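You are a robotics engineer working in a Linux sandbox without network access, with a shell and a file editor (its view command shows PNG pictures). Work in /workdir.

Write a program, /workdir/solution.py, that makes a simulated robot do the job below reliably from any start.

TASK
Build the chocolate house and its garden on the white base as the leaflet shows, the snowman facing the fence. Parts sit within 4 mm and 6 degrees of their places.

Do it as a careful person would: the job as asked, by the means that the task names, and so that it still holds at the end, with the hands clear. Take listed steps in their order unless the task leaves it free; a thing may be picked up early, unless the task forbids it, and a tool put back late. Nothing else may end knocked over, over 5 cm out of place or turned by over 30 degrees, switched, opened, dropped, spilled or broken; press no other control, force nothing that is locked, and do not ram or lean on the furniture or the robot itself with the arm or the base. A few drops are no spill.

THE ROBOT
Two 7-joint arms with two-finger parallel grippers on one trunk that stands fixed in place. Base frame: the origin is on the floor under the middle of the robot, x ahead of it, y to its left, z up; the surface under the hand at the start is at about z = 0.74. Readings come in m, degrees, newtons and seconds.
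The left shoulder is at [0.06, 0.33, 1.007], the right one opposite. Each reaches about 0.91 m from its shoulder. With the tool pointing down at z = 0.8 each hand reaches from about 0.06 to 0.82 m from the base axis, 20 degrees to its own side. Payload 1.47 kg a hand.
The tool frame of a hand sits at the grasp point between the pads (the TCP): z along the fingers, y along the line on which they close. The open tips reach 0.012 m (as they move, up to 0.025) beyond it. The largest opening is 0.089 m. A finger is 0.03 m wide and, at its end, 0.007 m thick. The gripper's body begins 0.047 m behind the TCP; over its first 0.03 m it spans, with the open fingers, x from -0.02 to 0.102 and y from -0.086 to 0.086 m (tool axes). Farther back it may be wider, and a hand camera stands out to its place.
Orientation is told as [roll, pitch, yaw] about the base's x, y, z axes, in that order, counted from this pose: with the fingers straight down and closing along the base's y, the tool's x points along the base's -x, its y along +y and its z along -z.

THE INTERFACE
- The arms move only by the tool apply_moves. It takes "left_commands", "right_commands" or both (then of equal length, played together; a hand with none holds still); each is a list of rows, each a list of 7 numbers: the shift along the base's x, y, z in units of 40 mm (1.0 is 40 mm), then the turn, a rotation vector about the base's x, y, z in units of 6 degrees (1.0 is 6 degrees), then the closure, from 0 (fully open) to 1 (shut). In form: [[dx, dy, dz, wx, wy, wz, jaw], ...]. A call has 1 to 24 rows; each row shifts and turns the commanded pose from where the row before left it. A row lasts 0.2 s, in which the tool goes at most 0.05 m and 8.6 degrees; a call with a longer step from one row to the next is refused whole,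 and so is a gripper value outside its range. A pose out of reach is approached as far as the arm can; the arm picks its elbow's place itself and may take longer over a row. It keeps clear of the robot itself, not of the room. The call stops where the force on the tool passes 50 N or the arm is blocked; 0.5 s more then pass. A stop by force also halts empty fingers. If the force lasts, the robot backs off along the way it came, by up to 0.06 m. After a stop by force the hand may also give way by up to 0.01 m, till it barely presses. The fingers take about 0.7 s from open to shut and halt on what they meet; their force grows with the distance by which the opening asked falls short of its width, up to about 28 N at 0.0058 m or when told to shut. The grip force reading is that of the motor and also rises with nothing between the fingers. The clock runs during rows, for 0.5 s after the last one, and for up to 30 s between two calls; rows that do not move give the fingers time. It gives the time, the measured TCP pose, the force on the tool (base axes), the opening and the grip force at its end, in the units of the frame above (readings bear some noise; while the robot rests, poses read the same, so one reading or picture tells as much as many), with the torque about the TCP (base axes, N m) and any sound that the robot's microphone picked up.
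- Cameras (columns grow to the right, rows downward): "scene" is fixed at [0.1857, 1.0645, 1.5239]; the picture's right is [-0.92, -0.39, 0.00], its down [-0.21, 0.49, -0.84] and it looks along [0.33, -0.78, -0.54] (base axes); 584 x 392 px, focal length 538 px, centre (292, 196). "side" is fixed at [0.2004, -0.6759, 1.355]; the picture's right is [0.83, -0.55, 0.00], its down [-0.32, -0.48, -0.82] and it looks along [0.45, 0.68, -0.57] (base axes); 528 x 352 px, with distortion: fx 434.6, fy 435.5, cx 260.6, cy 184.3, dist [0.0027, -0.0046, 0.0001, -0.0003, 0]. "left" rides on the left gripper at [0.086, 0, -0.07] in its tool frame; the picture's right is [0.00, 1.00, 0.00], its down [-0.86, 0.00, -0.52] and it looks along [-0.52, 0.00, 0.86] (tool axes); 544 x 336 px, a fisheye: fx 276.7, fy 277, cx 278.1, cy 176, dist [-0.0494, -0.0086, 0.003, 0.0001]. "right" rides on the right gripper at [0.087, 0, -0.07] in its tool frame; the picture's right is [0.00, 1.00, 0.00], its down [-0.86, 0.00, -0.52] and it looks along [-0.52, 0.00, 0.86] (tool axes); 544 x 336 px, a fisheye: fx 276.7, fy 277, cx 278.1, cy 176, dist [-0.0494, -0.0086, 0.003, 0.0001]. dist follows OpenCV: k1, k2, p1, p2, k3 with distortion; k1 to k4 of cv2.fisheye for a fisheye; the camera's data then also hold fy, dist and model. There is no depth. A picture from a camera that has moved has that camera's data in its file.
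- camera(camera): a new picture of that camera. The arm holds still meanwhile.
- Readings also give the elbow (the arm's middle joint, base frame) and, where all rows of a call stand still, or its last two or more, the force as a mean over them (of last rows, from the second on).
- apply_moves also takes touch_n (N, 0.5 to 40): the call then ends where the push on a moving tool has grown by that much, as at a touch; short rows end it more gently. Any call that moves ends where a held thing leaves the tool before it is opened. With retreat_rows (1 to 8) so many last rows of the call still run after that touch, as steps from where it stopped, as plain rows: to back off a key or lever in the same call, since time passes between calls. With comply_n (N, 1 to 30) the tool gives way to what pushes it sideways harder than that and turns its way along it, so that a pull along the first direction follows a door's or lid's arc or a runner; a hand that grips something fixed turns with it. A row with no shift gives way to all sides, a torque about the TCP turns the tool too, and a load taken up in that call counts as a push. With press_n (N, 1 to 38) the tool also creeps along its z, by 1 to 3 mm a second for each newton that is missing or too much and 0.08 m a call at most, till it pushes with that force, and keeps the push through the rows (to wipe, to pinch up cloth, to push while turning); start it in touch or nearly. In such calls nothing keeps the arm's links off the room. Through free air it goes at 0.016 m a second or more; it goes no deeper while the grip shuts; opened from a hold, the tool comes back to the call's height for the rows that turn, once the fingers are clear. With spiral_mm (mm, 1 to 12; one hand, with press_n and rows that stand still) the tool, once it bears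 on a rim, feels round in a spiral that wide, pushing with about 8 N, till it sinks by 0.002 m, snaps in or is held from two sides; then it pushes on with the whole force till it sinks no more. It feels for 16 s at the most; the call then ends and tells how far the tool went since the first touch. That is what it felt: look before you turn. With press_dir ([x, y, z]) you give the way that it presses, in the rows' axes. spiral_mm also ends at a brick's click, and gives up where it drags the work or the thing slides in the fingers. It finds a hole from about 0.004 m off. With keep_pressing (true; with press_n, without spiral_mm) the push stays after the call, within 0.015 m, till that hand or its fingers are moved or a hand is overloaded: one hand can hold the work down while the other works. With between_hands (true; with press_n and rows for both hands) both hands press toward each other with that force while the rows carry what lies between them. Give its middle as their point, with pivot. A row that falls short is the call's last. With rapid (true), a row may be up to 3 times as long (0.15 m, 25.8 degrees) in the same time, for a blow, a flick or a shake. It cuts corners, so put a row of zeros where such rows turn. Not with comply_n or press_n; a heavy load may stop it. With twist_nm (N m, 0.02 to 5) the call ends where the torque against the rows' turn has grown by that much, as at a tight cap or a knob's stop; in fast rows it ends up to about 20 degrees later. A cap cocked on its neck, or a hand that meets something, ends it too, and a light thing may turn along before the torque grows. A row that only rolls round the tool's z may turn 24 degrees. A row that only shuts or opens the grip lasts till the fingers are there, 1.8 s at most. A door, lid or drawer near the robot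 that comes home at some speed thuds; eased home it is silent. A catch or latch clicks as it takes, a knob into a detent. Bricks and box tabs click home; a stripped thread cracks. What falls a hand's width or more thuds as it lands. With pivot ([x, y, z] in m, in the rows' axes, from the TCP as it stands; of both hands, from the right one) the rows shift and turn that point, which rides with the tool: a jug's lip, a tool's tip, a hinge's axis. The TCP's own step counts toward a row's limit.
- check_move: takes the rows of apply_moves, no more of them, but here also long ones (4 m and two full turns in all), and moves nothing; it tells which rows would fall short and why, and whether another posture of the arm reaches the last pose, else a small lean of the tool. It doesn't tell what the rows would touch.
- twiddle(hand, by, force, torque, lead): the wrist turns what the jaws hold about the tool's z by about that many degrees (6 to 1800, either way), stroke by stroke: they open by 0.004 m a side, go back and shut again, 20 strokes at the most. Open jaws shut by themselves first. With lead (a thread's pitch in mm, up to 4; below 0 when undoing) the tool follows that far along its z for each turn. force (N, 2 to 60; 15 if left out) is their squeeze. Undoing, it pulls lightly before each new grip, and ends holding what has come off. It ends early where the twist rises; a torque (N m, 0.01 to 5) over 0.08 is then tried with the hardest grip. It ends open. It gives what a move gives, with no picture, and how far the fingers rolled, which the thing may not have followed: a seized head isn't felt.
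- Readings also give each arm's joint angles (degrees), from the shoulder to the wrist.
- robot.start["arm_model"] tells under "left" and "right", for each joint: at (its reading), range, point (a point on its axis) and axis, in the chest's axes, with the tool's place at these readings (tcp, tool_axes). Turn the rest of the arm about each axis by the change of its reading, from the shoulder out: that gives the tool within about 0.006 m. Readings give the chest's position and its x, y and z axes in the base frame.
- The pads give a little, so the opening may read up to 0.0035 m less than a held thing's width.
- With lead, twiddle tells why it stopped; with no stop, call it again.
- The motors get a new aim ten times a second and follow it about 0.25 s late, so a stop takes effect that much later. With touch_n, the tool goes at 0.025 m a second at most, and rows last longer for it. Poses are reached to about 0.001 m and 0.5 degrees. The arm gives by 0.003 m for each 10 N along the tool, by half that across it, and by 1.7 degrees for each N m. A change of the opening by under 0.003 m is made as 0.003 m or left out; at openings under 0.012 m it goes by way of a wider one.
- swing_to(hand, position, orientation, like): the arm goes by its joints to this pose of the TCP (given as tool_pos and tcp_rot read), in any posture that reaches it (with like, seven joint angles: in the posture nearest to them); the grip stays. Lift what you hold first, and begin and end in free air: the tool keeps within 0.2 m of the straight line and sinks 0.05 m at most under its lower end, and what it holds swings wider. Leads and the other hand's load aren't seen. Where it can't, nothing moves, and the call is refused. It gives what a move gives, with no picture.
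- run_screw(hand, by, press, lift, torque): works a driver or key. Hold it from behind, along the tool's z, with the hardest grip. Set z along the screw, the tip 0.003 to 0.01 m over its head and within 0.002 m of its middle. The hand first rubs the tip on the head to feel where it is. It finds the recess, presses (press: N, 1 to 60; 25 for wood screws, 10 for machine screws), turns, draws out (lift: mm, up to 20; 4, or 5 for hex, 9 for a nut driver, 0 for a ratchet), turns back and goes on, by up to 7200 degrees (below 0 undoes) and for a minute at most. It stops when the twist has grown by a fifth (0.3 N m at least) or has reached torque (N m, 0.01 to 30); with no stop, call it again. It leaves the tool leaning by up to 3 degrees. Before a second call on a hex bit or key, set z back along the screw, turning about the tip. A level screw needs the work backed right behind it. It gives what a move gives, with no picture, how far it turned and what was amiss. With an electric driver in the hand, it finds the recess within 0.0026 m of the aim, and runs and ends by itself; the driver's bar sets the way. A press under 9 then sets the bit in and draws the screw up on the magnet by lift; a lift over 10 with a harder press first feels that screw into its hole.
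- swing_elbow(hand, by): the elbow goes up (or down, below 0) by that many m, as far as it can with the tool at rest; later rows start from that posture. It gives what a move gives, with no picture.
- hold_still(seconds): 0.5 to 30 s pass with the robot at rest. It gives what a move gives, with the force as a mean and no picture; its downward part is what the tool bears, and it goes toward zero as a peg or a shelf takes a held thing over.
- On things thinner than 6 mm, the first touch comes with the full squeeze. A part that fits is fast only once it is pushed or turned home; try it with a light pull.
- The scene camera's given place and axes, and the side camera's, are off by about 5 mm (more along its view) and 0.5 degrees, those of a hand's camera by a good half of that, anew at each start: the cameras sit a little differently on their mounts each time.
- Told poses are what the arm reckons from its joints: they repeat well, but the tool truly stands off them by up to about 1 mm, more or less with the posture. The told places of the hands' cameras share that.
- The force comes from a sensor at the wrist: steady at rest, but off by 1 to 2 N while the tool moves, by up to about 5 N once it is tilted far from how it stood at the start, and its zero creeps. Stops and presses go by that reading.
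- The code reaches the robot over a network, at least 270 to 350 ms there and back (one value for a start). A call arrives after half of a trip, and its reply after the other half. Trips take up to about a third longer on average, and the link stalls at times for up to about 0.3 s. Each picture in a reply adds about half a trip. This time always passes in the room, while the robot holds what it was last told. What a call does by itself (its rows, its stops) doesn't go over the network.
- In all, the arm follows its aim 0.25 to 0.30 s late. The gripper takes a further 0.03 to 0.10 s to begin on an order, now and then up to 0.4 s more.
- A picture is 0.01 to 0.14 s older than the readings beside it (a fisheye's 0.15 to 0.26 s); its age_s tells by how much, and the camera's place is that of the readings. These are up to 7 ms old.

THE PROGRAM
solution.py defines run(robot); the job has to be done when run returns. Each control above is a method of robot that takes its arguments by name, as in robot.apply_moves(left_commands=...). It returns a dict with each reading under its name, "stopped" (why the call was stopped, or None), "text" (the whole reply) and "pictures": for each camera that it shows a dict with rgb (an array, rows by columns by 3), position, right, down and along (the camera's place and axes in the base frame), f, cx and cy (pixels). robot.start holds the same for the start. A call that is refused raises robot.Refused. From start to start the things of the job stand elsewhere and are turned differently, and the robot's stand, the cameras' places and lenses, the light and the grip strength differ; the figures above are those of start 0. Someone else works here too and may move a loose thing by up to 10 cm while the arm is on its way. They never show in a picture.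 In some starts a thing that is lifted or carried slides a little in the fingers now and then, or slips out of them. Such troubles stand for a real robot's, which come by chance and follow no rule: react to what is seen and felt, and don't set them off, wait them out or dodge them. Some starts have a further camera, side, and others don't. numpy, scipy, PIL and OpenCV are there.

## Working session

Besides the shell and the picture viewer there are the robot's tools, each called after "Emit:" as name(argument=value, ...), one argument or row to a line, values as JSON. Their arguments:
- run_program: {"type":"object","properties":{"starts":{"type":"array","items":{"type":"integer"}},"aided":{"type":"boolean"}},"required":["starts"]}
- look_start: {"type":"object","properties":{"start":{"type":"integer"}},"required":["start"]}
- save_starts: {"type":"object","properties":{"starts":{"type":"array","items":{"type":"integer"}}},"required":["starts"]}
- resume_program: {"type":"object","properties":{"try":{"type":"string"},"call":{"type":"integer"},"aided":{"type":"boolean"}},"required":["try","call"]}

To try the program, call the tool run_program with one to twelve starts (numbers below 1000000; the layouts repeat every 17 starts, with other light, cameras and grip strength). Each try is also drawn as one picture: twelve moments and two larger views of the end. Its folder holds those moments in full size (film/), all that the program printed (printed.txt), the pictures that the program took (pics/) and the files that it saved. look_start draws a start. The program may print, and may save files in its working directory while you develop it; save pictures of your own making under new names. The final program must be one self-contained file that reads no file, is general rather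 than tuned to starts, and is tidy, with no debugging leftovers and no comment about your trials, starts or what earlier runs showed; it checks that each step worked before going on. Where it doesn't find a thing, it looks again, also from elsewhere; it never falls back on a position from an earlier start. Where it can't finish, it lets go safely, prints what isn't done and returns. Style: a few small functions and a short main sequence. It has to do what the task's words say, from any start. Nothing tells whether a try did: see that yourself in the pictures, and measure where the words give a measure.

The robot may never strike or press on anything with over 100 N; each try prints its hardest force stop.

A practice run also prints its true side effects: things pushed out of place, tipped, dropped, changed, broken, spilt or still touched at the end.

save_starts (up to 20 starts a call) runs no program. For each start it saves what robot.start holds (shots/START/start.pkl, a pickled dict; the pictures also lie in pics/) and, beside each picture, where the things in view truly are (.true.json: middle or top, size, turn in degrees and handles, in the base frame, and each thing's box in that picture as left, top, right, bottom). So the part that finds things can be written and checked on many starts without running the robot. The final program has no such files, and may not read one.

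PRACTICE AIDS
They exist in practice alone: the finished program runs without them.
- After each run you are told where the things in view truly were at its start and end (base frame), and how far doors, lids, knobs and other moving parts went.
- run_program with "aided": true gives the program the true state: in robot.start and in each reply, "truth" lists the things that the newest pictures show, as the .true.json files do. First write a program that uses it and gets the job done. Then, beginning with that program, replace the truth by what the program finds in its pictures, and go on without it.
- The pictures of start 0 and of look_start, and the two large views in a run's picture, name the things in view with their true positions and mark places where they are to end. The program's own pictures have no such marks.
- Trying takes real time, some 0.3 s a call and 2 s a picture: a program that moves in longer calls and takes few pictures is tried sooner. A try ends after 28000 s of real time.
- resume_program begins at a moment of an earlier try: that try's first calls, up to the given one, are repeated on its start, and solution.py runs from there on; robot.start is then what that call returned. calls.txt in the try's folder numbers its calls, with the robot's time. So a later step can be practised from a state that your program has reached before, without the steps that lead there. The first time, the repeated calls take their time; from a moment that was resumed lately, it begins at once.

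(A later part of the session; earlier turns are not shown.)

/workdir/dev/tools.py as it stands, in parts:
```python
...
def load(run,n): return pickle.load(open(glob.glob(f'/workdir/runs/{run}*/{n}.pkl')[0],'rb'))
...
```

```bash
cd /workdir; cat src/b_kit.py; cat src/c_vision.py
```

```text
# ---------------------------------------------------------------- the kit
# A part's origin is the middle of its foot. The base's origin is the middle of its top, with the fence toward -y.

BOARD, SOCKET = 16.0, 10.0
SLOPE = np.degrees(np.arctan(0.75))

SLOTS = [(0, -24.5, 50.35, 3.85), (0, 68.5, 50.35, 3.85), (-46.5, 22, 3.85, 40.85), (46.5, 22, 3.85, 40.85),
         (0, -34.5, 14.35, 3.85), (-101, 45, 9.35, 3.85), (101, 45, 9.35, 3.85),
         (-80, -74, 35.35, 3.85), (80, -74, 35.35, 3.85)]
HOLES = [(97, -25, 6.45), (-26, -74, 5.45), (26, -74, 5.45)]

SLAB = box((-130, 130), (-90, 90), (-BOARD, 0), "white", 5)
BASE = Shape([SLAB], np.concatenate([rim(oblong(*slot), 0) for slot in SLOTS] + [rim(circle(*hole), 0) for hole in HOLES]
                                    + [SLAB.edges[SLAB.edges[:, 0, 2] > -0.1]]))
RACK = Shape([box((-70, 70), (-108, 108), (-BOARD, 0), spacing=8)])
TRAY = Shape([box((-97, 97), (-104, 100), (-BOARD, 0), spacing=8)])
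GABLE = Shape([plate(mirrored([(50, 0), (50, 62.5), (0, 100)]), "brown")]
              + [plate([(side * u, v) for u, v in outline], "brown") for side in (-1, 1) for outline in
                 ([(50, 50), (58.5, 50), (57, 57.3), (50, 62.5)], [(58.5, 50), (65.4, 60), (61.2, 62.9), (57, 57.3)])])
WALL = Shape([plate(mirrored([(40.5, 0), (40.5, 61)]), "brown")])
DOOR = Shape([plate(mirrored([(14, 0)] + circle(0, 42, 14)[:4] + [(0, 56)]), "red")])
ROOF = Shape([box((-34, 34), (-61, 61), (3.7, 10.7), "dark"), plate([(20, 10.7), (0, 31), (-20, 10.7)], "brown", 24)])
WAFER = Shape([Solid([(x, y, z) for x in (-60, 60) for y, z in circle(0, 6.5, 6.5, 20)])])
TREE = Shape([plate(mirrored(half), "green") for half in
              ([(9, 0), (9, 18)], [(25, 18), (12, 42)], [(19, 42), (8, 63)], [(13.5, 63), (0, 88)])])
BODY = Shape([ball(17.7, 23, "cream", 66), turned([(6, 0), (6, 7)], "cream")])
HEAD = Shape([ball(12, 18.3, "cream"), turned([(3.5, 0), (3.5, 8)], "cream"), turned([(12.5, 28), (12.5, 30)], "dark"),
              turned([(8, 30), (8, 41)], "dark"),
              Solid([(x, -11, z) for x, z in circle(0, 18.3, 2, 8)] + [(0, -20, 18.3)], "orange", 1)])
STICK = Shape([turned([(5, 0), (5, 60)], "candy")])
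FENCE = Shape([plate(mirrored([(7, 0), (7, 33), (0, 40)]), "orange", x=x) for x in range(-28, 29, 14)])


@functools.lru_cache(None)
def hand_shape(opening):
    """The gripper with its camera and wrist, in the tool's frame."""
    half = opening / 2
    tip = fingertip(opening)
    finger = [(half, tip), (half + 7, tip), (half + 32, tip - 59), (half + 26, tip - 68), (half, tip - 45)]
    knuckle = [(half + 32, tip - 59), (60 + 0.31 * opening, -42 - 0.28 * opening), (62, -85), (20, -80)]
    solids = [Solid([(x, side * y, z) for x in (-width, width) for y, z in outline], spacing=4)
              for side in (-1, 1) for outline, width in ((finger, 15.5), (knuckle, 9))]
    body = [(x, y, z) for xs, half_y, z in (((-22, 30), 42, -47), ((-34, 38), 52, -62), ((-45, 45), 52, -270))
            for x in xs for y in (-half_y, half_y)]
    camera = [(x, y, z) for x, z in ((74, -78), (90, -58), (112, -80), (45, -140), (35, -125)) for y in (-15, 15)]
    return Shape(solids + [Solid(body, spacing=6), Solid(camera, spacing=5),
                           box((-64, -34), (-20, 20), (-125, -78), spacing=5)])


def fingertip(opening):
    """How far the tips reach beyond the TCP; the fingers ride on a parallelogram."""
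    return np.sqrt(55 ** 2 - (opening / 2 - 9) ** 2) - 29.9


# ---------------------------------------------------------------- seeing

XS, YS = np.arange(260.0, 841, 4), np.arange(-560.0, 561, 4)

# Brightness, redness and blueness on a log scale against the table's wood, with their spread.
TONES = {"wood": ((0, 0, 0), (0.35, 0.05, 0.06)), "board": ((-0.15, 0.1, -0.1), (0.35, 0.05, 0.06)),
         "white": ((0.5, -0.14, 0.2), (0.35, 0.04, 0.05)), "cream": ((0.3, -0.09, 0.08), (0.3, 0.035, 0.05)),
         "brown": ((-0.7, 0.25, -0.08), (0.3, 0.08, 0.09)), "dark": ((-1.1, 0.12, 0.1), (0.33, 0.09, 0.08)),
         "red": ((-0.4, 0.65, 0.2), (0.4, 0.2, 0.12)), "green": ((-0.6, -0.5, -0.32), (0.4, 0.17, 0.14)),
         "orange": ((-0.35, 0.28, -0.42), (0.35, 0.12, 0.11)), "candy": ((0.05, 0.15, 0.2), (0.35, 0.14, 0.08))}


def sample(image, pixels):
    pixels = pixels.astype(np.float32)
    return cv2.remap(image, pixels[..., 0], pixels[..., 1], cv2.INTER_CUBIC, borderMode=cv2.BORDER_REPLICATE)


def told_camera(picture):
    pose = shift(*1000 * np.array(picture["position"]))
    pose[:3, :3] = Rotation.from_matrix(np.array([picture[k] for k in ("right", "down", "along")]).T).as_matrix()
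    return pose


class View:
    """A picture from a hand's fisheye camera, with that hand in the way."""

    def __init__(self, picture, camera, hand):
        self.rgb = np.asarray(picture["rgb"], np.float32)
        self.focal = np.array([picture["f"], picture.get("fy", picture["f"])])
        self.centre = np.array([picture["cx"], picture["cy"]])
        self.lens = np.r_[np.array(picture["dist"])[3::-1], 1.0]
        self.camera, self.hand = camera, hand
        lit = (cv2.blur(self.rgb.max(2), (3, 3)) > 9).astype(np.uint8)
        self.field = cv2.erode(cv2.fillConvexPoly(0 * lit, cv2.convexHull(cv2.findNonZero(lit)), 1),
                               np.ones((9, 9), np.uint8), borderValue=0)
        self.clear, self.likeness = self.field.copy(), None
        for finger in hand.shape.solids[:4]:
            cv2.fillConvexPoly(self.clear, cv2.convexHull(np.int32(self.pixels(carry(hand.pose, finger.edges[:, 0])))), 0)

    def pixels(self, points):
        local = (points - self.camera[:3, 3]) @ self.camera[:3, :3]
        angle = np.minimum(np.arctan2(norm(local[..., :2], axis=-1), local[..., 2]), 1.5)
        return unit(local[..., :2]) * (angle * np.polyval(self.lens, angle ** 2))[..., None] * self.focal + self.centre

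    @staticmethod
    def shows(pixels, mask):
        column, row = np.clip(pixels.round().astype(int), 0, np.array(mask.shape[::-1]) - 1).T
        return mask[row, column].T > 0

    def tones(self, table):
        """For each colour of the kit, how much each pixel looks like it, taking the table's wood as the measure."""
        if self.likeness is None:
            level = np.log(cv2.GaussianBlur(self.rgb, (0, 0), 0.8) + 8)
            tone = np.dstack([level.mean(2), level[..., 0] - level[..., 1], level[..., 2] - level[..., 1]])
            wood = self.pixels(np.dstack([*np.meshgrid(XS, YS), np.full((len(YS), len(XS)), table)]).reshape(-1, 3))
            column, row = wood[self.shows(wood, self.clear)].round().astype(int).T
            tone -= np.median(tone[row, column], axis=0)
            near = {name: np.exp(-0.5 * (((tone - mean) / spread) ** 2).sum(2)) for name, (mean, spread) in TONES.items()}
            total = sum(near.values()) + 0.003
            self.likeness = {name: np.float32(value / total) for name, value in near.items()}
        return self.likeness

    def outline(self, thing, others):
        """The points of a thing's outline that the picture should show, with the direction out of the thing."""
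        eye = self.camera[:3, 3]
        edges = thing.shape.edges if thing.shape.marks is None else thing.shape.marks
        points = carry(thing.pose, edges[:, 0])
        tangent, first, second, outward = np.moveaxis(edges[:, 1:] @ thing.pose[:3, :3].T, 1, 0)
        sight = points - eye
        normal = unit(np.cross(tangent, sight))
        normal *= np.sign((normal * outward).sum(1))[:, None]
        keep = ((first * sight).sum(1) * (second * sight).sum(1) < 0) & self.shows(self.pixels(points), self.field)
        keep &= norm(np.cross(tangent, unit(sight)), axis=1) > 0.25
        points, normal, sight = points[keep], normal[keep], sight[keep]
        depth = norm(sight, axis=1)
        inner, outer = (unit(unit(sight) + side * 1.5 / self.focal[0] * normal) for side in (-1, 1))
        seen = np.ones(len(points), bool)
        if thing.shape.marks is None:
            seen = np.isinf(thing.entry(eye, outer))
        for other in [self.hand] + others:
            if other is not thing:
                seen &= (other.entry(eye, inner) > depth - 1) & (other.entry(eye, outer) > depth - 1)
        return points[seen], normal[seen]


class Trace:
    """The strength of edges found across the outline of some things in one view."""
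    STEP = 0.25

    def __init__(self, view, things, others, reach):
        self.view = view
        self.points, normal = map(np.concatenate, zip(*[view.outline(thing, others) for thing in things]))
        self.start = view.pixels(self.points)
        along = unit(view.pixels(self.points + 0.1 * unit(np.cross(normal, self.points - view.camera[:3, 3])))
                     - self.start)
        self.across = along[:, ::-1] * (1, -1)
        self.across *= np.sign(((view.pixels(self.points + 0.1 * normal) - self.start) * self.across).sum(1))[:, None]
        self.offsets = np.arange(-reach - 2, reach + 2.01, self.STEP)
        self.strength = np.zeros((len(self.points), len(self.offsets)))
        if len(self.points):
            line = self.start[:, None] + self.offsets[:, None] * self.across[:, None]
            profile = sum(sample(view.rgb, line + k * along[:, None]) for k in (-1, 0, 1)) / 3
            slope = ndimage.gaussian_filter1d(profile, 2.5, axis=1, order=1) / self.STEP
            strength = norm(slope, axis=2) if things[0].shape.marks is None else np.maximum(-slope.sum(2) / 1.73, 0)
            self.strength = strength / (norm(profile, axis=2).mean(1, keepdims=True) + 60)

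    def moved(self, change):
        """How many pixels each point goes across its edge when the things are moved."""
        return ((self.view.pixels(carry(change, self.points)) - self.start) * self.across).sum(1)

    def nearest(self, expected):
        """The offset of the clear edge closest to the expected one; nan where there is none."""
        before, here, after = self.strength[:, :-2], self.strength[:, 1:-1], self.strength[:, 2:]
        peak = (here > before) & (here >= after) & (here > 0.018)
        peak &= here > 0.45 * ndimage.maximum_filter1d(here, 13, axis=1)
        place = self.offsets[1:-1] + self.STEP * 0.5 * (before - after) / np.minimum(before - 2 * here + after, -1e-9)
        miss = np.where(peak, abs(place - expected[:, None]), np.inf)
        return np.where(peak.any(1), place[np.arange(len(place)), miss.argmin(1)], np.nan)


def best_trial(traces, slopes, spans):
    """The step that lays the outline on the most edges, sought on ever finer grids."""
    count = int(min(15, 7000 ** (1 / len(spans)))) | 1
    grid = np.array(list(itertools.product(np.linspace(-1, 1, count), repeat=len(spans))))
    rows = np.arange(0, len(slopes), 1 + len(slopes) // 400)
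    strength, slopes = np.concatenate([trace.strength for trace in traces])[rows], slopes[rows]
    best = np.zeros(len(spans))
    for zoom in (1.0, 0.3):
        blur = max(1.0, zoom * np.median(norm(slopes * spans, axis=1)) / count / Trace.STEP)
        score = ndimage.gaussian_filter1d(strength / (strength + 0.04), blur, axis=1)
        score -= score.mean(1, keepdims=True)
        trials = best + zoom * spans * grid
        columns = np.rint(trials @ slopes.T / Trace.STEP + score.shape[1] // 2).astype(int)
        inside = (columns >= 0) & (columns < score.shape[1])
        best = trials[(score[np.arange(len(rows)), columns * inside] * inside).sum(1).argmax()]
    return best


def fit(thing, views, others, spans, traced=None):
    """Move a thing so that its outline, or that of what it carries, lies on the pictures' edges.

    spans holds how far it may be off along and about its own axes. Returns the share of the outline that is met."""
    spans = np.array(spans, float)
    free = np.flatnonzero(spans)
    total, share = np.zeros(len(free)), 0.0

    def change(step):
        return thing.pose @ twist(step @ np.eye(6)[free]) @ inv(thing.pose)

    for stage in range(3):
        traces = [Trace(view, traced or [thing], others, 3 if stage else 16) for view in views]
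        slopes = np.array([np.concatenate([trace.moved(change(0.01 * axis)) for trace in traces]) / 0.01
                           for axis in np.eye(len(free))]).T
        if len(slopes) < 12:
            return 0.0
        step = np.r_[np.zeros(len(free)) if stage else best_trial(traces, slopes, spans[free]), 0.0]
        slopes = np.c_[slopes, np.ones(len(slopes))]
        ends = np.cumsum([len(trace.points) for trace in traces])[:-1]
        prior = np.diag(np.r_[1 / spans[free] ** 2, 10.0])
        for scale in (1.5, 1.0, 0.7, 0.5, 0.5):
            expected = slopes @ step
            found = np.concatenate([t.nearest(e) for t, e in zip(traces, np.split(expected, ends))])
            miss = np.nan_to_num(found - expected, nan=99.0)
            weighted = slopes.T / (1 + (miss / scale) ** 2) ** 2
            step += np.linalg.solve(weighted @ slopes + prior, weighted @ miss - prior @ (step + np.r_[total, 0]))
        thing.pose, total, share = change(step[:-1]) @ thing.pose, total + step[:-1], np.mean(abs(miss) < 0.8)
    return share


def colour_probes(thing, traced):
    """Points in a thing's frame that should show a colour (weight above 0) or lie just beside it (below 0)."""
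    random, probes = np.random.default_rng(0), []
    for part in traced:
        for solid in filter(lambda solid: solid.colour and solid.radius > 7, part.shape.solids):
            low, high = solid.corners.min(0), solid.corners.max(0)
            points = random.uniform(low - (14, 14, 0), high + (14, 14, 0), (4000, 3))
            depth = (points @ solid.planes[:, :3].T + solid.planes[:, 3]).max(1)
            upper = points[:, 2] > 0.3 * high[2] + 0.7 * low[2]
            count = int(solid.radius)
            for chosen, weight in ((depth < -1, 1.0), (depth > 7, -0.6)):
                probes += [(point, solid.colour, weight)
                           for point in carry(inv(thing.pose) @ part.pose, points[chosen & upper][:count])]
    return probes


def likely_poses(thing, traced, views, table, yaws, count):
    """The level poses anywhere on the table at which the colours match best, each with its score."""
    @functools.lru_cache(None)
    def floor_plan(height, colour):
        grid = np.dstack([*np.meshgrid(XS, YS), np.full((len(YS), len(XS)), height)])
        total, weight = 0.0, 0.3
        for view in views:
            pixels = view.pixels(grid)
            seen = view.shows(pixels, view.clear) * (380 / norm(grid - view.camera[:3, 3], axis=2)) ** 3
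            total, weight = total + seen * sample(view.tones(table)[colour], pixels), weight + seen
        return np.pad(np.float32(total / weight), 50)

    probes, z = colour_probes(thing, traced), thing.pose[2, 3]
    scores = np.zeros((len(yaws), len(YS), len(XS)), np.float32)
    for score, yaw in zip(scores, yaws):
        for point, (_, colour, weight) in zip(carry(turn("z", yaw), np.array([p[0] for p in probes])), probes):
            column, row = 50 + np.rint(point[:2] / 4).astype(int)
            score += weight * floor_plan(8 * round((z + point[2]) / 8), colour)[row:row + len(YS), column:column + len(XS)]
    scores /= sum(weight > 0 for _, _, weight in probes)
    peaks = np.argwhere(scores == ndimage.maximum_filter(scores, 9, mode=("wrap", "nearest", "nearest")))
    peaks = sorted(peaks, key=lambda peak: -scores[tuple(peak)])[:count]
    return [(shift(XS[i], YS[j], z) @ turn("z", yaws[k]), scores[k, j, i]) for k, j, i in peaks]
```

```bash
cd /workdir; cat src/d_arm.py; cat dev/hook.py dev/build.sh dev/tools.py
```

```text
# ---------------------------------------------------------------- the arms

FULL_OPENING = 88.9
TRAVEL_HEIGHT = 1000.0


class Chain:
    """An arm's kinematics, for postures with the elbow up."""

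    def __init__(self, start, side):
        model, chest = start["arm_model"][side], np.array(start["chest axes"])
        origin = 1000 * np.array(start["chest position"])
        self.at, self.limits = np.array(model["at"]), np.array(model["range"])
        self.points = 1000 * np.array(model["point"]) @ chest + origin
        self.axes = unit(np.array(model["axis"]) @ chest)
        self.tool = shift(*1000 * np.array(model["tcp"]) @ chest + origin)
        self.tool[:3, :3] = Rotation.from_matrix((np.array(model["tool_axes"]) @ chest).T).as_matrix()
        self.shoulder = self.points[0]

    def forward(self, joints):
        """The tool's pose and each joint's point and axis, for a stack of postures."""
        pose, points, axes = np.tile(np.eye(4), (len(joints), 1, 1)), [], []
        for point, axis, angles in zip(self.points, self.axes, (joints - self.at).T):
            points.append(pose[:, :3] @ np.r_[point, 1])
            axes.append(pose[:, :3, :3] @ axis)
            link = np.tile(np.eye(4), (len(joints), 1, 1))
            link[:, :3, :3] = Rotation.from_rotvec(angles[:, None] * axis, degrees=True).as_matrix()
            link[:, :3, 3] = point - link[:, :3, :3] @ point
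            pose = pose @ link
        return pose @ self.tool, np.stack(points, 1), np.stack(axes, 1)

    def solve(self, goals):
        """Joint angles for a stack of tool poses, and the strain of each: 0 at ease, 1 or more out of reach."""
        goals = np.array(goals)
        wrist = goals[:, :3, 3] - 200 * goals[:, :3, 2] - self.shoulder
        joints = np.tile([0.0, 10, 0, 95, 0, 70, 0], (len(goals), 1))
        joints[:, 0] = np.degrees(np.arctan2(wrist[:, 1], wrist[:, 0])) * np.sign(self.axes[0, 2])
        for step in range(30):
            pose, points, axes = self.forward(joints)
            spin = Rotation.from_matrix(goals[:, :3, :3] @ pose[:, :3, :3].transpose(0, 2, 1)).as_rotvec()
            error = np.c_[goals[:, :3, 3] - pose[:, :3, 3], 250 * spin]
            slopes = np.concatenate([np.cross(axes, pose[:, None, :3, 3] - points), 250 * axes], axis=2)
            slopes[:, slice(0, 6) if step < 3 else 2] = 0
            change = np.linalg.solve(slopes @ slopes.transpose(0, 2, 1) + 300 * np.eye(7), slopes @ error[..., None])
            joints += np.degrees(change[..., 0]).clip(-(60 if step < 3 else 20), 60 if step < 3 else 20)
        joints = (joints + 180) % 360 - 180
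        room = np.minimum(joints - self.limits[:, 0], self.limits[:, 1] - joints).min(1)
        stretch = norm(points[:, 5] - self.shoulder, axis=1)
        strain = np.max([(stretch - 570) / 78, (330 - stretch) / 70, (25 - room) / 20, (40 - abs(joints[:, 5])) / 25,
                         norm(error, axis=1) - 1], axis=0)
        return joints, strain.clip(0)


class Arm:
    """One arm with its gripper and camera."""

    def __init__(self, robot, side):
        self.robot, self.side, self.chain = robot, side, Chain(robot.start, side)
        self.read(robot.start)
        self.opening = min(self.width, FULL_OPENING)
        mount = inv(self.pose) @ told_camera(robot.start["pictures"][side])
        self.told_mount = self.mount = (shift(mount[0, 3], 0, mount[2, 3]) @ turn("y", np.degrees(np.arcsin(mount[0, 2])))
                                        @ turn("z", 90))

    def read(self, reply):
        self.pose = shift(*1000 * np.array(reply[self.side + "_tool_pos"]))
        self.pose[:3, :3] = Rotation.from_euler("xyz", reply[self.side + "_tcp_rot"], degrees=True).as_matrix()
        self.pose = self.pose @ DOWN
        self.width = 1000 * reply[self.side + "_gripper_width"]
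        self.force = np.array(reply[self.side + "_wrist_force"])
        self.squeeze = reply[self.side + "_grip_force"]
        return reply["stopped"]

    def play(self, steps, **options):
        """Play shifts and turns; return why the robot stopped early, if it did."""
        jaw = float(np.clip(1 - self.opening / FULL_OPENING, 0, 1))
        rows = [[*map(float, np.array(step) / (40, 40, 40, 6, 6, 6)), jaw] for step in steps]
        for first in range(0, len(rows), 24):
            reply = self.robot.apply_moves(**{self.side + "_commands": rows[first:first + 24]}, **options)
            if self.read(reply):
                return reply["stopped"]
        return None

    def line(self, goal, stride=30.0, **options):
        """Go straight to a pose, by stride mm a row, and settle."""
        step = gap(self.pose, goal)
        count = int(max(norm(step[:3]) / stride, norm(step[3:]) / 6)) + 1
        return self.play([step / count] * count + [np.zeros(6)] * 2, **options)

    def grip(self, opening):
        self.opening = opening
        return self.play([np.zeros(6)])

    def reaches(self, poses):
        return self.chain.solve(poses)[1] < 1

    def aloft(self, pose):
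        """The nearest pose at travelling height that is easy to reach."""
        inward = unit((self.chain.shoulder - pose[:3, 3]) * (1, 1, 0))
        poses = [shift(*back * inward[:2], max(0, TRAVEL_HEIGHT - pose[2, 3])) @ pose for back in range(0, 161, 20)]
        return poses[(self.chain.solve(poses)[1] + 0.05 * np.arange(len(poses))).argmin()]

    def swing(self, goal):
        turned_by = Rotation.from_matrix((goal @ DOWN)[:3, :3]).as_euler("xyz", degrees=True)
        try:
            self.read(self.robot.swing_to(hand=self.side, position=(goal[:3, 3] / 1000).tolist(),
                                          orientation=turned_by.tolist(), like=self.chain.solve([goal])[0][0].tolist()))
        except self.robot.Refused as refusal:
            raise Trouble(f"the {self.side} arm can't swing there: {refusal}") from None

    def travel(self, goal):
        """Go to a pose in free air by way of the travelling height."""
        if self.pose[2, 3] < TRAVEL_HEIGHT - 10:
            self.line(self.aloft(self.pose), 40)
        self.swing(self.aloft(goal))
        stopped = self.line(goal, 40)
        if norm(gap(self.pose, goal)) > 6:
            raise Trouble(f"the {self.side} arm fell short: {stopped}")

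    def look(self):
        picture = self.robot.camera(camera=self.side)["pictures"][self.side]
        self.pose = told_camera(picture) @ inv(self.told_mount)
        return View(picture, self.pose @ self.mount, Thing("hand", hand_shape(round(self.width)), self.pose))


def tool_pose(place, yaw, lean=0.0):
    """The tool at a place with its camera toward yaw, leaning toward the camera's side."""
    return shift(*place) @ turn("z", yaw) @ turn("y", lean) @ turn("x", 180)


def bearing(vector):
    return np.degrees(np.arctan2(vector[1], vector[0]))


def calibrate(arm, base):
    """Find how the camera truly sits on the hand, from looks at the base from all round."""
    outward = (base.pose[:3, 3] - arm.chain.shoulder) * (1, 1, 0)
    above = base.pose[:3, 3] + (0, 0, 130) - unit(outward) * max(0, norm(outward) - 620)
    poses = [tool_pose(above, bearing(outward) + yaw) for yaw in (-135, -45, 45, 135)]
    poses += [tool_pose(above + (0, 0, 10) - 70 * unit(outward), bearing(outward) + yaw, lean)
              for yaw, lean in ((150, 12), (0, -35))]
    looks = []
    for pose in itertools.compress(poses, arm.reaches(poses)):
        arm.travel(pose)
        view, seen = arm.look(), base.at(base.pose)
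        fit(seen, [view], [], (14, 14, 8, 0, 0, 3))
        if fit(seen, [view], [], (2, 2, 2, 1, 1, 1)) > 0.6:
            points = view.outline(seen, [])[0][::3]
            looks.append((view, carry(inv(seen.pose), points), view.pixels(points)))
    if len(looks) < 4:
        raise Trouble(f"the {arm.side} camera doesn't see the base well")

    def misses(guess):
        for view, _, _ in looks:
            view.camera = view.hand.pose @ arm.mount @ twist(guess[:6])
        pose = base.pose @ shift(*guess[6:9]) @ turn("z", guess[9])
        return np.concatenate([(view.pixels(carry(pose, points)) - pixels).ravel() for view, points, pixels in looks]
                              + [guess[:6] * (0.3, 0.3, 0.3, 3, 3, 3)])

    best = least_squares(misses, np.zeros(10), loss="soft_l1", f_scale=0.7).x
    arm.mount = arm.mount @ twist(best[:6])
    base.pose = base.pose @ shift(*best[6:9]) @ turn("z", best[9])


# ======== dev hook
import pickle as _pk, time as _time, traceback as _tb
np.set_printoptions(precision=2, suppress=True, linewidth=200)
LOG=[]; TRUTH={}; _views=[]; _t0=_time.time(); _CLOCK=[0]
_SH={id(v):k for k,v in list(globals().items()) if isinstance(v,Shape)}
def _th(t): return (t.name,_SH.get(id(t.shape)),None if t.pose is None else t.pose.copy())
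_logf=open('log.txt','w')
def dbg(*a): print('%.0f'%_CLOCK[0],*a,file=_logf,flush=True)
class _Rob:
    def __init__(s,r): s._r=r; s.start=r.start; s.Refused=r.Refused; s.last=r.start; s.n=0; s.npic=0
    def __getattr__(s,n):
        f=getattr(s._r,n)
        def g(**k):
            r=f(**k); s.n+=1
            if n=='camera': s.pic=r; s.npic+=1
            elif 'time_s' in r:
                s.last=r; _CLOCK[0]=r['time_s']
                ex=[l for l in r['text'].split('\n') if l and not l.startswith(('left_','right_','chest','time_s','left joints','right joints','truth'))]
                if ex: dbg('   call',s.n,n,{a:b for a,b in k.items() if 'commands' not in a},' | '.join(ex)[:300])
            return r
        return g
_look=Arm.look
def _look2(self,*a,**k):
    v=_look(self,*a,**k); r=self.robot.pic; p=r['pictures'][self.side]
    v.idx=len(_views); v.truth=r.get('truth'); v.call=self.robot.n
    _views.append(dict(png=cv2.imencode('.png',p['rgb'])[1],pic={k:x for k,x in p.items() if k!='rgb'},camera=v.camera.copy(),tool=v.hand.pose.copy(),width=self.width,side=self.side,truth=v.truth,call=v.call,t=_CLOCK[0]))
    return v
Arm.look=_look2
_fit=fit
def fit(thing,views,others,spans,traced=None,**k):
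    things=traced or [thing]; p0=thing.pose; before=[_th(t) for t in things]; sh=_fit(thing,views,others,spans,traced,**k)
    LOG.append(dict(before=before,after=[_th(t) for t in things],views=[v.idx for v in views],others=[_th(t) for t in others if t not in things],spans=spans,frame=p0,share=sh))
    dbg('   fit#%d'%(len(LOG)-1),thing.name,len(things),'v',[v.idx for v in views],'share %.2f'%sh,untwist(inv(p0)@thing.pose))
    return sh
def truths(r,name):
    out=[]
    for t in r or []:
        if t['name']==name: out.append(t)
    return out
_run=globals().get('run')
def run(robot):
    R=_Rob(robot)
    try: (globals().get('experiment') or _run)(R)
    except Exception: print(_tb.format_exc()[-700:])
    print('calls',R.n,'pics',R.npic,'sim %.0f real %.0f'%(_CLOCK[0],_time.time()-_t0))
    _pk.dump(dict(views=_views,fits=LOG),open('rec.pkl','wb'))
#!/bin/bash
# usage: build.sh [extra files]
cd /workdir; cat src/*.py "$@" > solution.py; cat src/*.py > dev/core.py; python3 -m py_compile solution.py && wc -l solution.py
import sys; sys.path.insert(0,'/workdir/dev')
from core import *
import pickle, glob, json, time
np.set_printoptions(precision=2, suppress=True, linewidth=170)
def load(run,n): return pickle.load(open(glob.glob(f'/workdir/runs/{run}*/{n}.pkl')[0],'rb'))
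MOUNT0=shift(86.4,0,-70.1)@turn('y',-31.1)@turn('z',90)
CORR0={'left':twist([0.67,1.7,1.47,-.05,.04,-.01]),'right':twist([2.8,4.4,-5.1,-.16,-.28,-.22])}
def toolof(r,side):
    T=shift(*1000*np.array(r[side+'_tool_pos'])); T[:3,:3]=Rotation.from_euler('xyz',r[side+'_tcp_rot'],degrees=True).as_matrix(); return T@DOWN
def oldview(run,n):
    d=load(run,n); cam=told_camera(d['pic']); tool=cam@inv(MOUNT0)
    if run=='003': side='left' if n[0] in 'bk' else 'right'; d['reply'][side+'_gripper_width']=.089
    else: side=min(('left','right'),key=lambda s:norm(toolof(d['reply'],s)[:3,3]-tool[:3,3]))
    v=View(d['pic'],cam@CORR0[side],Thing('hand',hand_shape(round(d['reply'][side+'_gripper_width']*1000)),tool)); v.d=d; v.side=side
    return v
def draw(v,things,others=(),scale=3,crop=None,pad=12,label=''):
    im=cv2.resize(np.clip(v.rgb[:,:,::-1],0,255).astype(np.uint8),None,fx=scale,fy=scale,interpolation=cv2.INTER_CUBIC); al=[]
    for t in things:
        p,n=v.outline(t,list(others)); uv=(v.pixels(p)+.5)*scale-.5; al.append(uv)
        for u in uv: cv2.circle(im,(int(round(u[0])),int(round(u[1]))),1,(255,255,0),-1)
    if crop:
        al=np.concatenate(al)
        c=(al.min(0)+al.max(0))/2 if len(al) else np.array([272,168])*scale
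        im=cv2.getRectSubPix(im,crop,(float(round(c[0])),float(round(c[1]))))
    im=np.ascontiguousarray(im[::-1,::-1]); cv2.putText(im,label,(3,16),0,.55,(0,255,255),2)
    return im
def mont(ims,cols,out='m1'):
    ims=list(ims)
    while len(ims)%cols: ims.append(ims[0]*0)
    cv2.imwrite(f'/workdir/v/{out}.png',np.vstack([np.hstack(ims[i:i+cols]) for i in range(0,len(ims),cols)]))
import core
class Rec:
    def __init__(s,run):
        s.dir=glob.glob(f'/workdir/runs/{run}*')[0]; d=pickle.load(open(s.dir+'/rec.pkl','rb')); s.V,s.F=d['views'],d['fits']; s.d=d
    def view(s,i):
        r=s.V[i]; v=View(dict(r['pic'],rgb=cv2.imdecode(r['png'],1)),r['camera'],Thing('hand',hand_shape(round(r['width'])),r['tool'])); v.r=r; return v
    def things(s,l): return [Thing(n,getattr(core,k),p) for n,k,p in l if k and p is not None]
    def fit(s,i,when='after'):
        f=s.F[i]; return s.things(f[when]),[s.view(k) for k in f['views']],s.things(f['others']),f['spans'],f['frame']
    def draw(s,i,scale=2,crop=None,when='after',k=-1):
        t,v,o,_,_=s.fit(i,when); return draw(v[k],t,o+t,scale,crop,label=f'#{i} {s.F[i]["share"]:.2f}')
```

```bash
cd /workdir; cat dev/x1.py dev/lay.py dev/t_col.py dev/t_search.py; python3 dev/lay.py; ls shots/0 shots/0/pics; python3 -c "
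import json
d=json.load(open('shots/0/pics/'+sorted(__import__('os').listdir('shots/0/pics'))[2]))
print(json.dumps(d)[:1500])"
```

```text
def experiment(robot):
    L,Rr=Arm(robot,'left'),Arm(robot,'right'); tr=robot.start['truth']
    P=lambda t,z:shift(t['centre'][0]*1e3,t['centre'][1]*1e3,z)@turn('z',t['yaw'])
    Rr.travel(tool_pose((300,-480,1050),90))
    base=Thing('base',BASE,P(truths(tr,'snow base')[0],756))
    calibrate(L,base); dbg('mount',untwist(inv(L.told_mount)@L.mount),untwist(base.pose))
    z=base.pose[2,3]-10
    L.travel(tool_pose((450,300,1000),150)); v=L.look(); 
    F=P(truths(v.truth,'door slab')[0],z)@shift(0,84)
    rack=[Thing(n,s,F@shift(0,y)) for n,s,y in (('door',DOOR,-84),('wall',WALL,-42),('wall',WALL,0),('gable',GABLE,42),('gable',GABLE,84))]
    bo=Thing('board',Shape([box((-70,70),(-108,108),(-6,10))]),F); placed=[]
    for part,h,slot,tn in ((rack[3],95,shift(0,68.5,-10),'gable wall'),(rack[4],95,shift(0,-24.5,-10),'gable wall'),(rack[1],66,shift(-46.5,22,-10)@turn('z',90),'side wall'),(rack[2],66,shift(46.5,22,-10)@turn('z',90),'side wall')):
        G=tool_pose((0,0,h),0); L.opening=21
        if not L.reaches([part.pose@G])[0]: print('unreach'); continue
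        L.travel(shift(0,0,50)@part.pose@G); v=L.look()
        fit(rack,[v],rack+[bo],(10,10,0,0,0,4)); fit([part],[v],rack+[bo],(.3,1,0,0,0,.5))
        L.line(shift(0,0,30)@part.pose@G); L.line(part.pose@G,10,touch_n=5); e0=gap(part.pose@G,L.pose)
        L.grip(0); v=L.look(); H=inv(L.pose)@part.pose; dbg('grasp',part.name,e0,'hand',untwist(inv(G@G@inv(G))@inv(H)),L.width)
        H=inv(G)@shift(-untwist(inv(G)@inv(H))[0],0,untwist(inv(G)@inv(H))[2])
        rack.remove(part)
        def inhand(tag,v):
            q=part.at(L.pose@H); sh=fit([q],[v],[],(3,1,3,.5,2,.5)); ts=truths(v.truth,tn)
            t=min(ts,key=lambda t:norm(np.array(t['centre'])*1e3-L.pose[:3,3])) if ts else None
            dbg('inhand',tag,'w',L.width,'%.2f'%sh,untwist(inv(L.pose@H)@q.pose),t and (carry(inv(L.pose@H),np.array(t['centre'])*1e3).round(0),t['tilt']))
        L.line(shift(0,0,20)@L.pose,5); L.line(shift(0,0,60)@L.pose); inhand('lift',L.look())
        opts=[slot,slot@turn('z',180)]; st=L.chain.solve([base.pose@s@inv(H) for s in opts])[1]; slot=opts[st.argmin()]
        goal=lambda up:base.pose@shift(0,0,up)@slot@inv(H)
        L.travel(goal(60)); v=L.look(); inhand('over',v); fit([base],[v],placed+[part.at(L.pose@H)],(8,8,0,0,0,3))
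        L.line(goal(25)); L.line(goal(13),4)
        for k in range(3):
            a=L.pose; v=L.look(); b0=base.pose; fit([base],[v],placed+[part.at(L.pose@H)],(2,2,1,0,0,1))
            e=untwist(inv(base.pose@shift(0,0,13)@slot)@L.pose@H); dbg('hover',e,'cam-read',gap(a,L.pose),'base',gap(b0,base.pose))
            if k==2 or (norm(e[:2])<.35 and abs(e[5])<.15): break
            L.line(goal(13))
        inhand('hover',v)
        s=L.line(shift(0,0,-15)@L.pose,2,touch_n=10); d=untwist(inv(base.pose@slot)@L.pose@H); dbg('down',d,L.force); note='%s e%s z%.1f'%(part.name,e[[0,1,5]],d[2])
        if d[2]>2:
            s=L.play([np.zeros(6)]*2,press_n=12,spiral_mm=3,press_dir=[0,0,-1]); d=untwist(inv(base.pose@slot)@L.pose@H); dbg('spiral',d,L.force); note+=' spiral z%.1f'%d[2]
        print(note)
        v=L.look(); b0=base.pose; fit([base],[v],placed+[part.at(L.pose@H)],(4,4,0,0,0,2)); inhand('in',v)
        L.grip(21); L.line(shift(0,0,60)@L.pose,15); placed.append(part.at(base.pose@slot))
    L.travel(tool_pose((350,420,1050),-90))
    if abs(base.pose[0,3]-586)<3:
        L.travel(tool_pose((330,200,950),135,40))
        R=tool_pose((754,-52,779),180,30); Rr.opening=40; Rr.travel(shift(0,0,40)@R); Rr.line(R,10,touch_n=5); Rr.grip(0); Rr.line(shift(-30,0,50)@R)
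        for yaw,lean in ((-45,-30),(0,-30),(45,0)):
            Rr.travel(tool_pose((520,-30,1010),yaw,lean)); v=L.look(); _views[-1]['roof']=Rr.pose@inv(R)@shift(768,-52,740.3)@turn('z',180)
        Rr.travel(shift(0,0,40)@R); Rr.line(R,5,touch_n=3); Rr.grip(40); Rr.line(shift(-30,0,50)@R)
import json,glob,numpy as np
def things(s):
    T={}
    for f in glob.glob(f'/workdir/shots/{s}/pics/*.true.json'):
        for t in json.load(open(f))['things']:
            T[(t['name'],tuple(t['centre']))]=t
    return list(T.values())
if __name__=='__main__':
    for s in range(17):
        T=things(s); g=lambda n:[t for t in T if t['name']==n]
        f=lambda t:'(%d,%d,%d)'%(t['centre'][0]*1e3,t['centre'][1]*1e3,t['yaw'])
        print(s,'B',f(g('snow base')[0]),'D',*map(f,g('door slab')),'G',*map(f,g('gable wall')),'T',*map(f,g('fir tree')),'W',*map(f,g('wafer roll')),'R',*map(f,g('roof slab')),'S',*map(f,g('snowman body')), 'side' if glob.glob(f'/workdir/shots/{s}/pics/*side*') else '')
import sys; sys.path.insert(0,'dev')
from tools import *
from lay import things
SH={'snow base':(BASE,756),'gable wall':(GABLE,746),'side wall':(WALL,746),'door slab':(DOOR,746),'fir tree':(TREE,746),'fence panel':(FENCE,746),'roof slab':(ROOF,740),'candy stick':(STICK,746),'snowman body':(BODY,740)}
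def truth_things(s):
    out=[]
    for t in things(s):
        p=shift(t['centre'][0]*1e3,t['centre'][1]*1e3)
        if t['name'] in SH: out.append(Thing(t['name'],SH[t['name']][0],p@shift(0,0,SH[t['name']][1])@turn('z',t['yaw'])))
    return out
def start_views(s):
    st=pickle.load(open(f'/workdir/shots/{s}/start.pkl','rb'))
    return [View(st['pictures'][k],told_camera(st['pictures'][k]),Thing('hand',hand_shape(89),toolof(st,k))) for k in ('left','right')]
def tone(c):
    l=np.log(np.maximum(c,0)+8); return np.stack([l.mean(-1),l[...,0]-l[...,1],l[...,2]-l[...,1]],-1)
if __name__=='__main__':
  acc={}
  for s in range(17):
    T=truth_things(s)
    for v in start_views(s):
        g=np.stack(np.meshgrid(np.arange(300,800,10.),np.arange(-450,450,10.),[740.]),-1).reshape(-1,1,3); px=v.pixels(g); ok=v.shows(px[:,0])
        tb=tone(v.colours(px))[ok,0]; wood=np.median(tb,0); acc.setdefault('all',[]).append(np.r_[wood,np.percentile(tb[:,0]-wood[0],[25,75])])
        eye=v.camera[:3,3]
        for t in T:
            for so in t.shape.solids:
                w=np.random.dirichlet(np.ones(len(so.corners))*(.5 if len(so.corners)<20 else .05),60); P=carry(t.pose,w@so.corners); r=unit(P-eye); d=Thing('',Shape([so]),t.pose).entry(eye,r)
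                px=v.pixels(P); ok=v.shows(px)&(P[:,2]>(758 if t.pose[2,3]==746 else 0))&(norm(px-v.centre,axis=1)<200)
                for o in T+[v.hand]: ok&=o.entry(eye,r)>d-.1
                if ok.sum()>15: acc.setdefault(t.name+so.colour,[]).append(np.median(tone(v.colours(px[ok][:,None]))[:,0],0)-wood)
  for k,a in acc.items(): print(k,len(a),np.median(a,0),np.percentile(a,3,0),np.percentile(a,97,0))
import sys; sys.path.insert(0,'dev')
from t_col import *
Y=np.arange(0,360,6)
for s in range(17):
    T=truth_things(s); g=lambda n:[t for t in T if t.name==n]; vs=start_views(s); t0=time.time()
    base=Thing('base',BASE,shift(0,0,756)); rack=Thing('rack',RACK,shift(0,0,756)); tray=Thing('tray',TRAY,shift(0,0,756))
    rp=[Thing('',sh,shift(0,y,-10),rack) for sh,y in ((DOOR,-84),(WALL,-42),(WALL,0),(GABLE,42),(GABLE,84))]
    tp=[Thing('',sh,shift(x,y,-10),tray) for sh,x,y in ((TREE,-47,77),(TREE,47,77),(FENCE,-47,33),(FENCE,47,33),(STICK,-72,-19),(STICK,-26,-19))]
    tr=[t.pose for t in sorted(g('fir tree'),key=lambda t:-t.pose[1,3])][0]@shift(47,-77)
    out=[]
    for th,traced,ys,tru in ((base,None,Y,[g('snow base')[0].pose]),(rack,rp,Y,[g('door slab')[0].pose@shift(0,84)]),(tray,tp,Y,[tr]),(Thing('roof',ROOF,shift(0,0,740)),None,Y[:30],[t.pose for t in g('roof slab')]),(Thing('body',BODY,shift(0,0,740)),None,[0],[t.pose for t in g('snowman body')]),(Thing('head',HEAD,shift(0,0,740)),None,[0],[])):
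        c=likely_poses(th,traced or [th],vs,740,ys,3)
        out.append(th.name[:4]+' '+' '.join(('%d'%min(norm(p[:2,3]-q[:2,3]) for q in tru) if tru else '(%d,%d)'%tuple(p[:2,3]))+'/%.2f'%sc for p,sc in c[:3 if th.name in 'base roof' else 2]))
    print(s,' | '.join(out),'%.0fs'%(time.time()-t0))
0 B (586,114,-95) D (420,346,-91) G (588,344,-91) (546,345,-91) T (686,-99,-90) (687,-193,-90) W (532,-147,0) R (767,-52,180) (763,105,-161) S (758,-299,118) side
1 B (431,86,-7) D (481,386,-116) G (632,312,-116) (594,331,-116) T (645,-156,-91) (643,-250,-91) W (490,-201,-1) R (717,-10,179) (655,135,165) S (401,-113,115) side
2 B (561,106,-90) D (400,401,-100) G (565,372,-100) (524,379,-100) T (567,-99,-91) (564,-193,-91) W (411,-142,-1) R (716,26,179) (361,140,-3) S (686,-138,-59) side
3 B (443,152,-7) D (585,354,-90) G (753,353,-90) (711,353,-90) T (645,-114,-107) (617,-203,-107) W (483,-112,-17) R (744,41,178) (710,197,-167) S (492,-290,-4) side
4 B (541,9,154) D (596,249,-83) G (763,268,-83) (721,263,-83) T (615,-211,-89) (616,-305,-89) W (461,-261,1) R (767,-54,-174) (759,94,-176) S (662,-442,44) side
5 B (400,122,4) D (512,364,-80) G (677,394,-80) (636,386,-80) T (649,-118,-90) (649,-212,-90) W (495,-165,0) R (660,15,-173) (696,207,-170) S (387,-48,117) side
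6 B (496,-1,28) D (409,266,-84) G (576,283,-84) (535,279,-84) T (639,-224,-91) (637,-318,-91) W (484,-268,-1) R (730,-72,-179) (721,80,-172) S (581,-423,-38) side
7 B (455,27,12) D (395,239,-53) G (529,340,-53) (495,315,-53) T (649,-168,-90) (649,-262,-90) W (495,-215,0) R (714,-5,176) (697,173,-163) S (410,-141,-56) side
8 B (498,77,6) D (410,311,-100) G (575,283,-100) (534,290,-100) T (705,-156,-92) (703,-250,-92) W (550,-199,-2) R (717,-17,-180) (717,136,177) S (561,-353,1) side
9 B (445,-16,-161) D (475,271,-88) G (643,276,-88) (601,275,-88) T (649,-218,-90) (649,-312,-90) W (495,-265,0) R (683,-55,-158) (694,98,171) S (538,-439,-147) side
10 B (416,94,-155) D (372,342,-96) G (539,326,-96) (498,330,-96) T (649,-118,-90) (649,-212,-90) W (495,-165,0) R (669,30,-180) (660,294,36) S (372,-219,-86) side
11 B (608,12,-85) D (480,271,-98) G (646,248,-98) (605,254,-98) T (648,-220,-76) (670,-311,-76) W (509,-303,14) R (770,-75,-180) (769,87,-179) S (744,-332,173) side
12 B (441,39,-13) D (555,305,-109) G (714,252,-109) (674,265,-109) T (524,-176,-82) (538,-269,-82) W (378,-244,8) R (684,-155,168) (661,88,-179) S (599,-345,74) side
13 B (592,94,-90) D (469,322,-79) G (634,355,-79) (592,347,-79) T (706,-126,-88) (709,-220,-88) W (553,-177,2) R (768,13,-174) (767,270,169) S (432,-1,173) side
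14 B (579,43,-90) D (463,291,-94) G (630,278,-94) (588,281,-94) T (657,-203,-94) (651,-297,-94) W (500,-240,-4) R (754,-95,-166) (764,192,1) S (407,78,36) side
15 B (421,147,-169) D (444,394,-96) G (611,377,-96) (569,381,-96) T (699,-107,-74) (724,-197,-74) W (563,-194,16) R (700,40,-172) (652,204,-146) S (347,-188,-71) side
16 B (446,53,-177) D (425,323,-98) G (592,300,-98) (550,305,-98) T (678,-207,-94) (672,-300,-94) W (521,-244,-4) R (673,-15,-156) (689,196,-166) S (340,-112,43) side
shots/0:
pics
start.pkl

shots/0/pics:
000_left.json
000_left.png
000_left.true.json
000_right.json
000_right.png
000_right.true.json
000_scene.json
000_scene.png
000_scene.true.json
000_side.json
000_side.png
000_side.true.json
{"time_s": 0.0, "things": [{"name": "snow base", "centre": [0.586, 0.114, 0.748], "size": [0.272, 0.192, 0.016], "yaw": -95.0, "tilt": 0, "foot_top_z": [0.74, 0.756], "box": [161, 121, 349, 240]}, {"name": "gable wall", "centre": [0.588, 0.344, 0.796], "size": [0.131, 0.007, 0.1], "yaw": -91.0, "tilt": 0, "foot_top_z": [0.746, 0.846], "box": [364, 189, 441, 235]}, {"name": "gable wall", "centre": [0.546, 0.345, 0.796], "size": [0.131, 0.007, 0.1], "yaw": -91.0, "tilt": 0, "foot_top_z": [0.746, 0.846], "box": [369, 167, 448, 209]}, {"name": "side wall", "centre": [0.504, 0.345, 0.776], "size": [0.081, 0.007, 0.061], "yaw": -91.0, "tilt": 0, "foot_top_z": [0.746, 0.807], "box": [381, 142, 444, 165]}, {"name": "side wall", "centre": [0.462, 0.346, 0.776], "size": [0.081, 0.007, 0.061], "yaw": -91.0, "tilt": 0, "foot_top_z": [0.746, 0.807], "box": [385, 113, 451, 138]}, {"name": "door slab", "centre": [0.42, 0.346, 0.774], "size": [0.028, 0.007, 0.056], "yaw": -91.0, "tilt": 0, "foot_top_z": [0.746, 0.802], "box": [406, 86, 437, 104]}, {"name": "fir tree", "centre":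 [0.686, -0.099, 0.79], "size": [0.05, 0.007, 0.088], "yaw": -90.0, "tilt": 0, "foot_top_z": [0.746, 0.834], "box": [123, 231, 148, 266]}, {"name": "fir tree", "centre": [0.687, -0.193, 0.79], "size": [0.05, 0.007, 0.088], "yaw": -90.0, "tilt": 0, "foot_top_z": [0.746, 0.834], "box": [85, 227, 117, 264]}, {"name": "fence panel", "centre": [0.642, -0.1, 0.766], "size": [0.07, 0.007, 0.04], "yaw": -90.0, "tilt": 0, "foot
```

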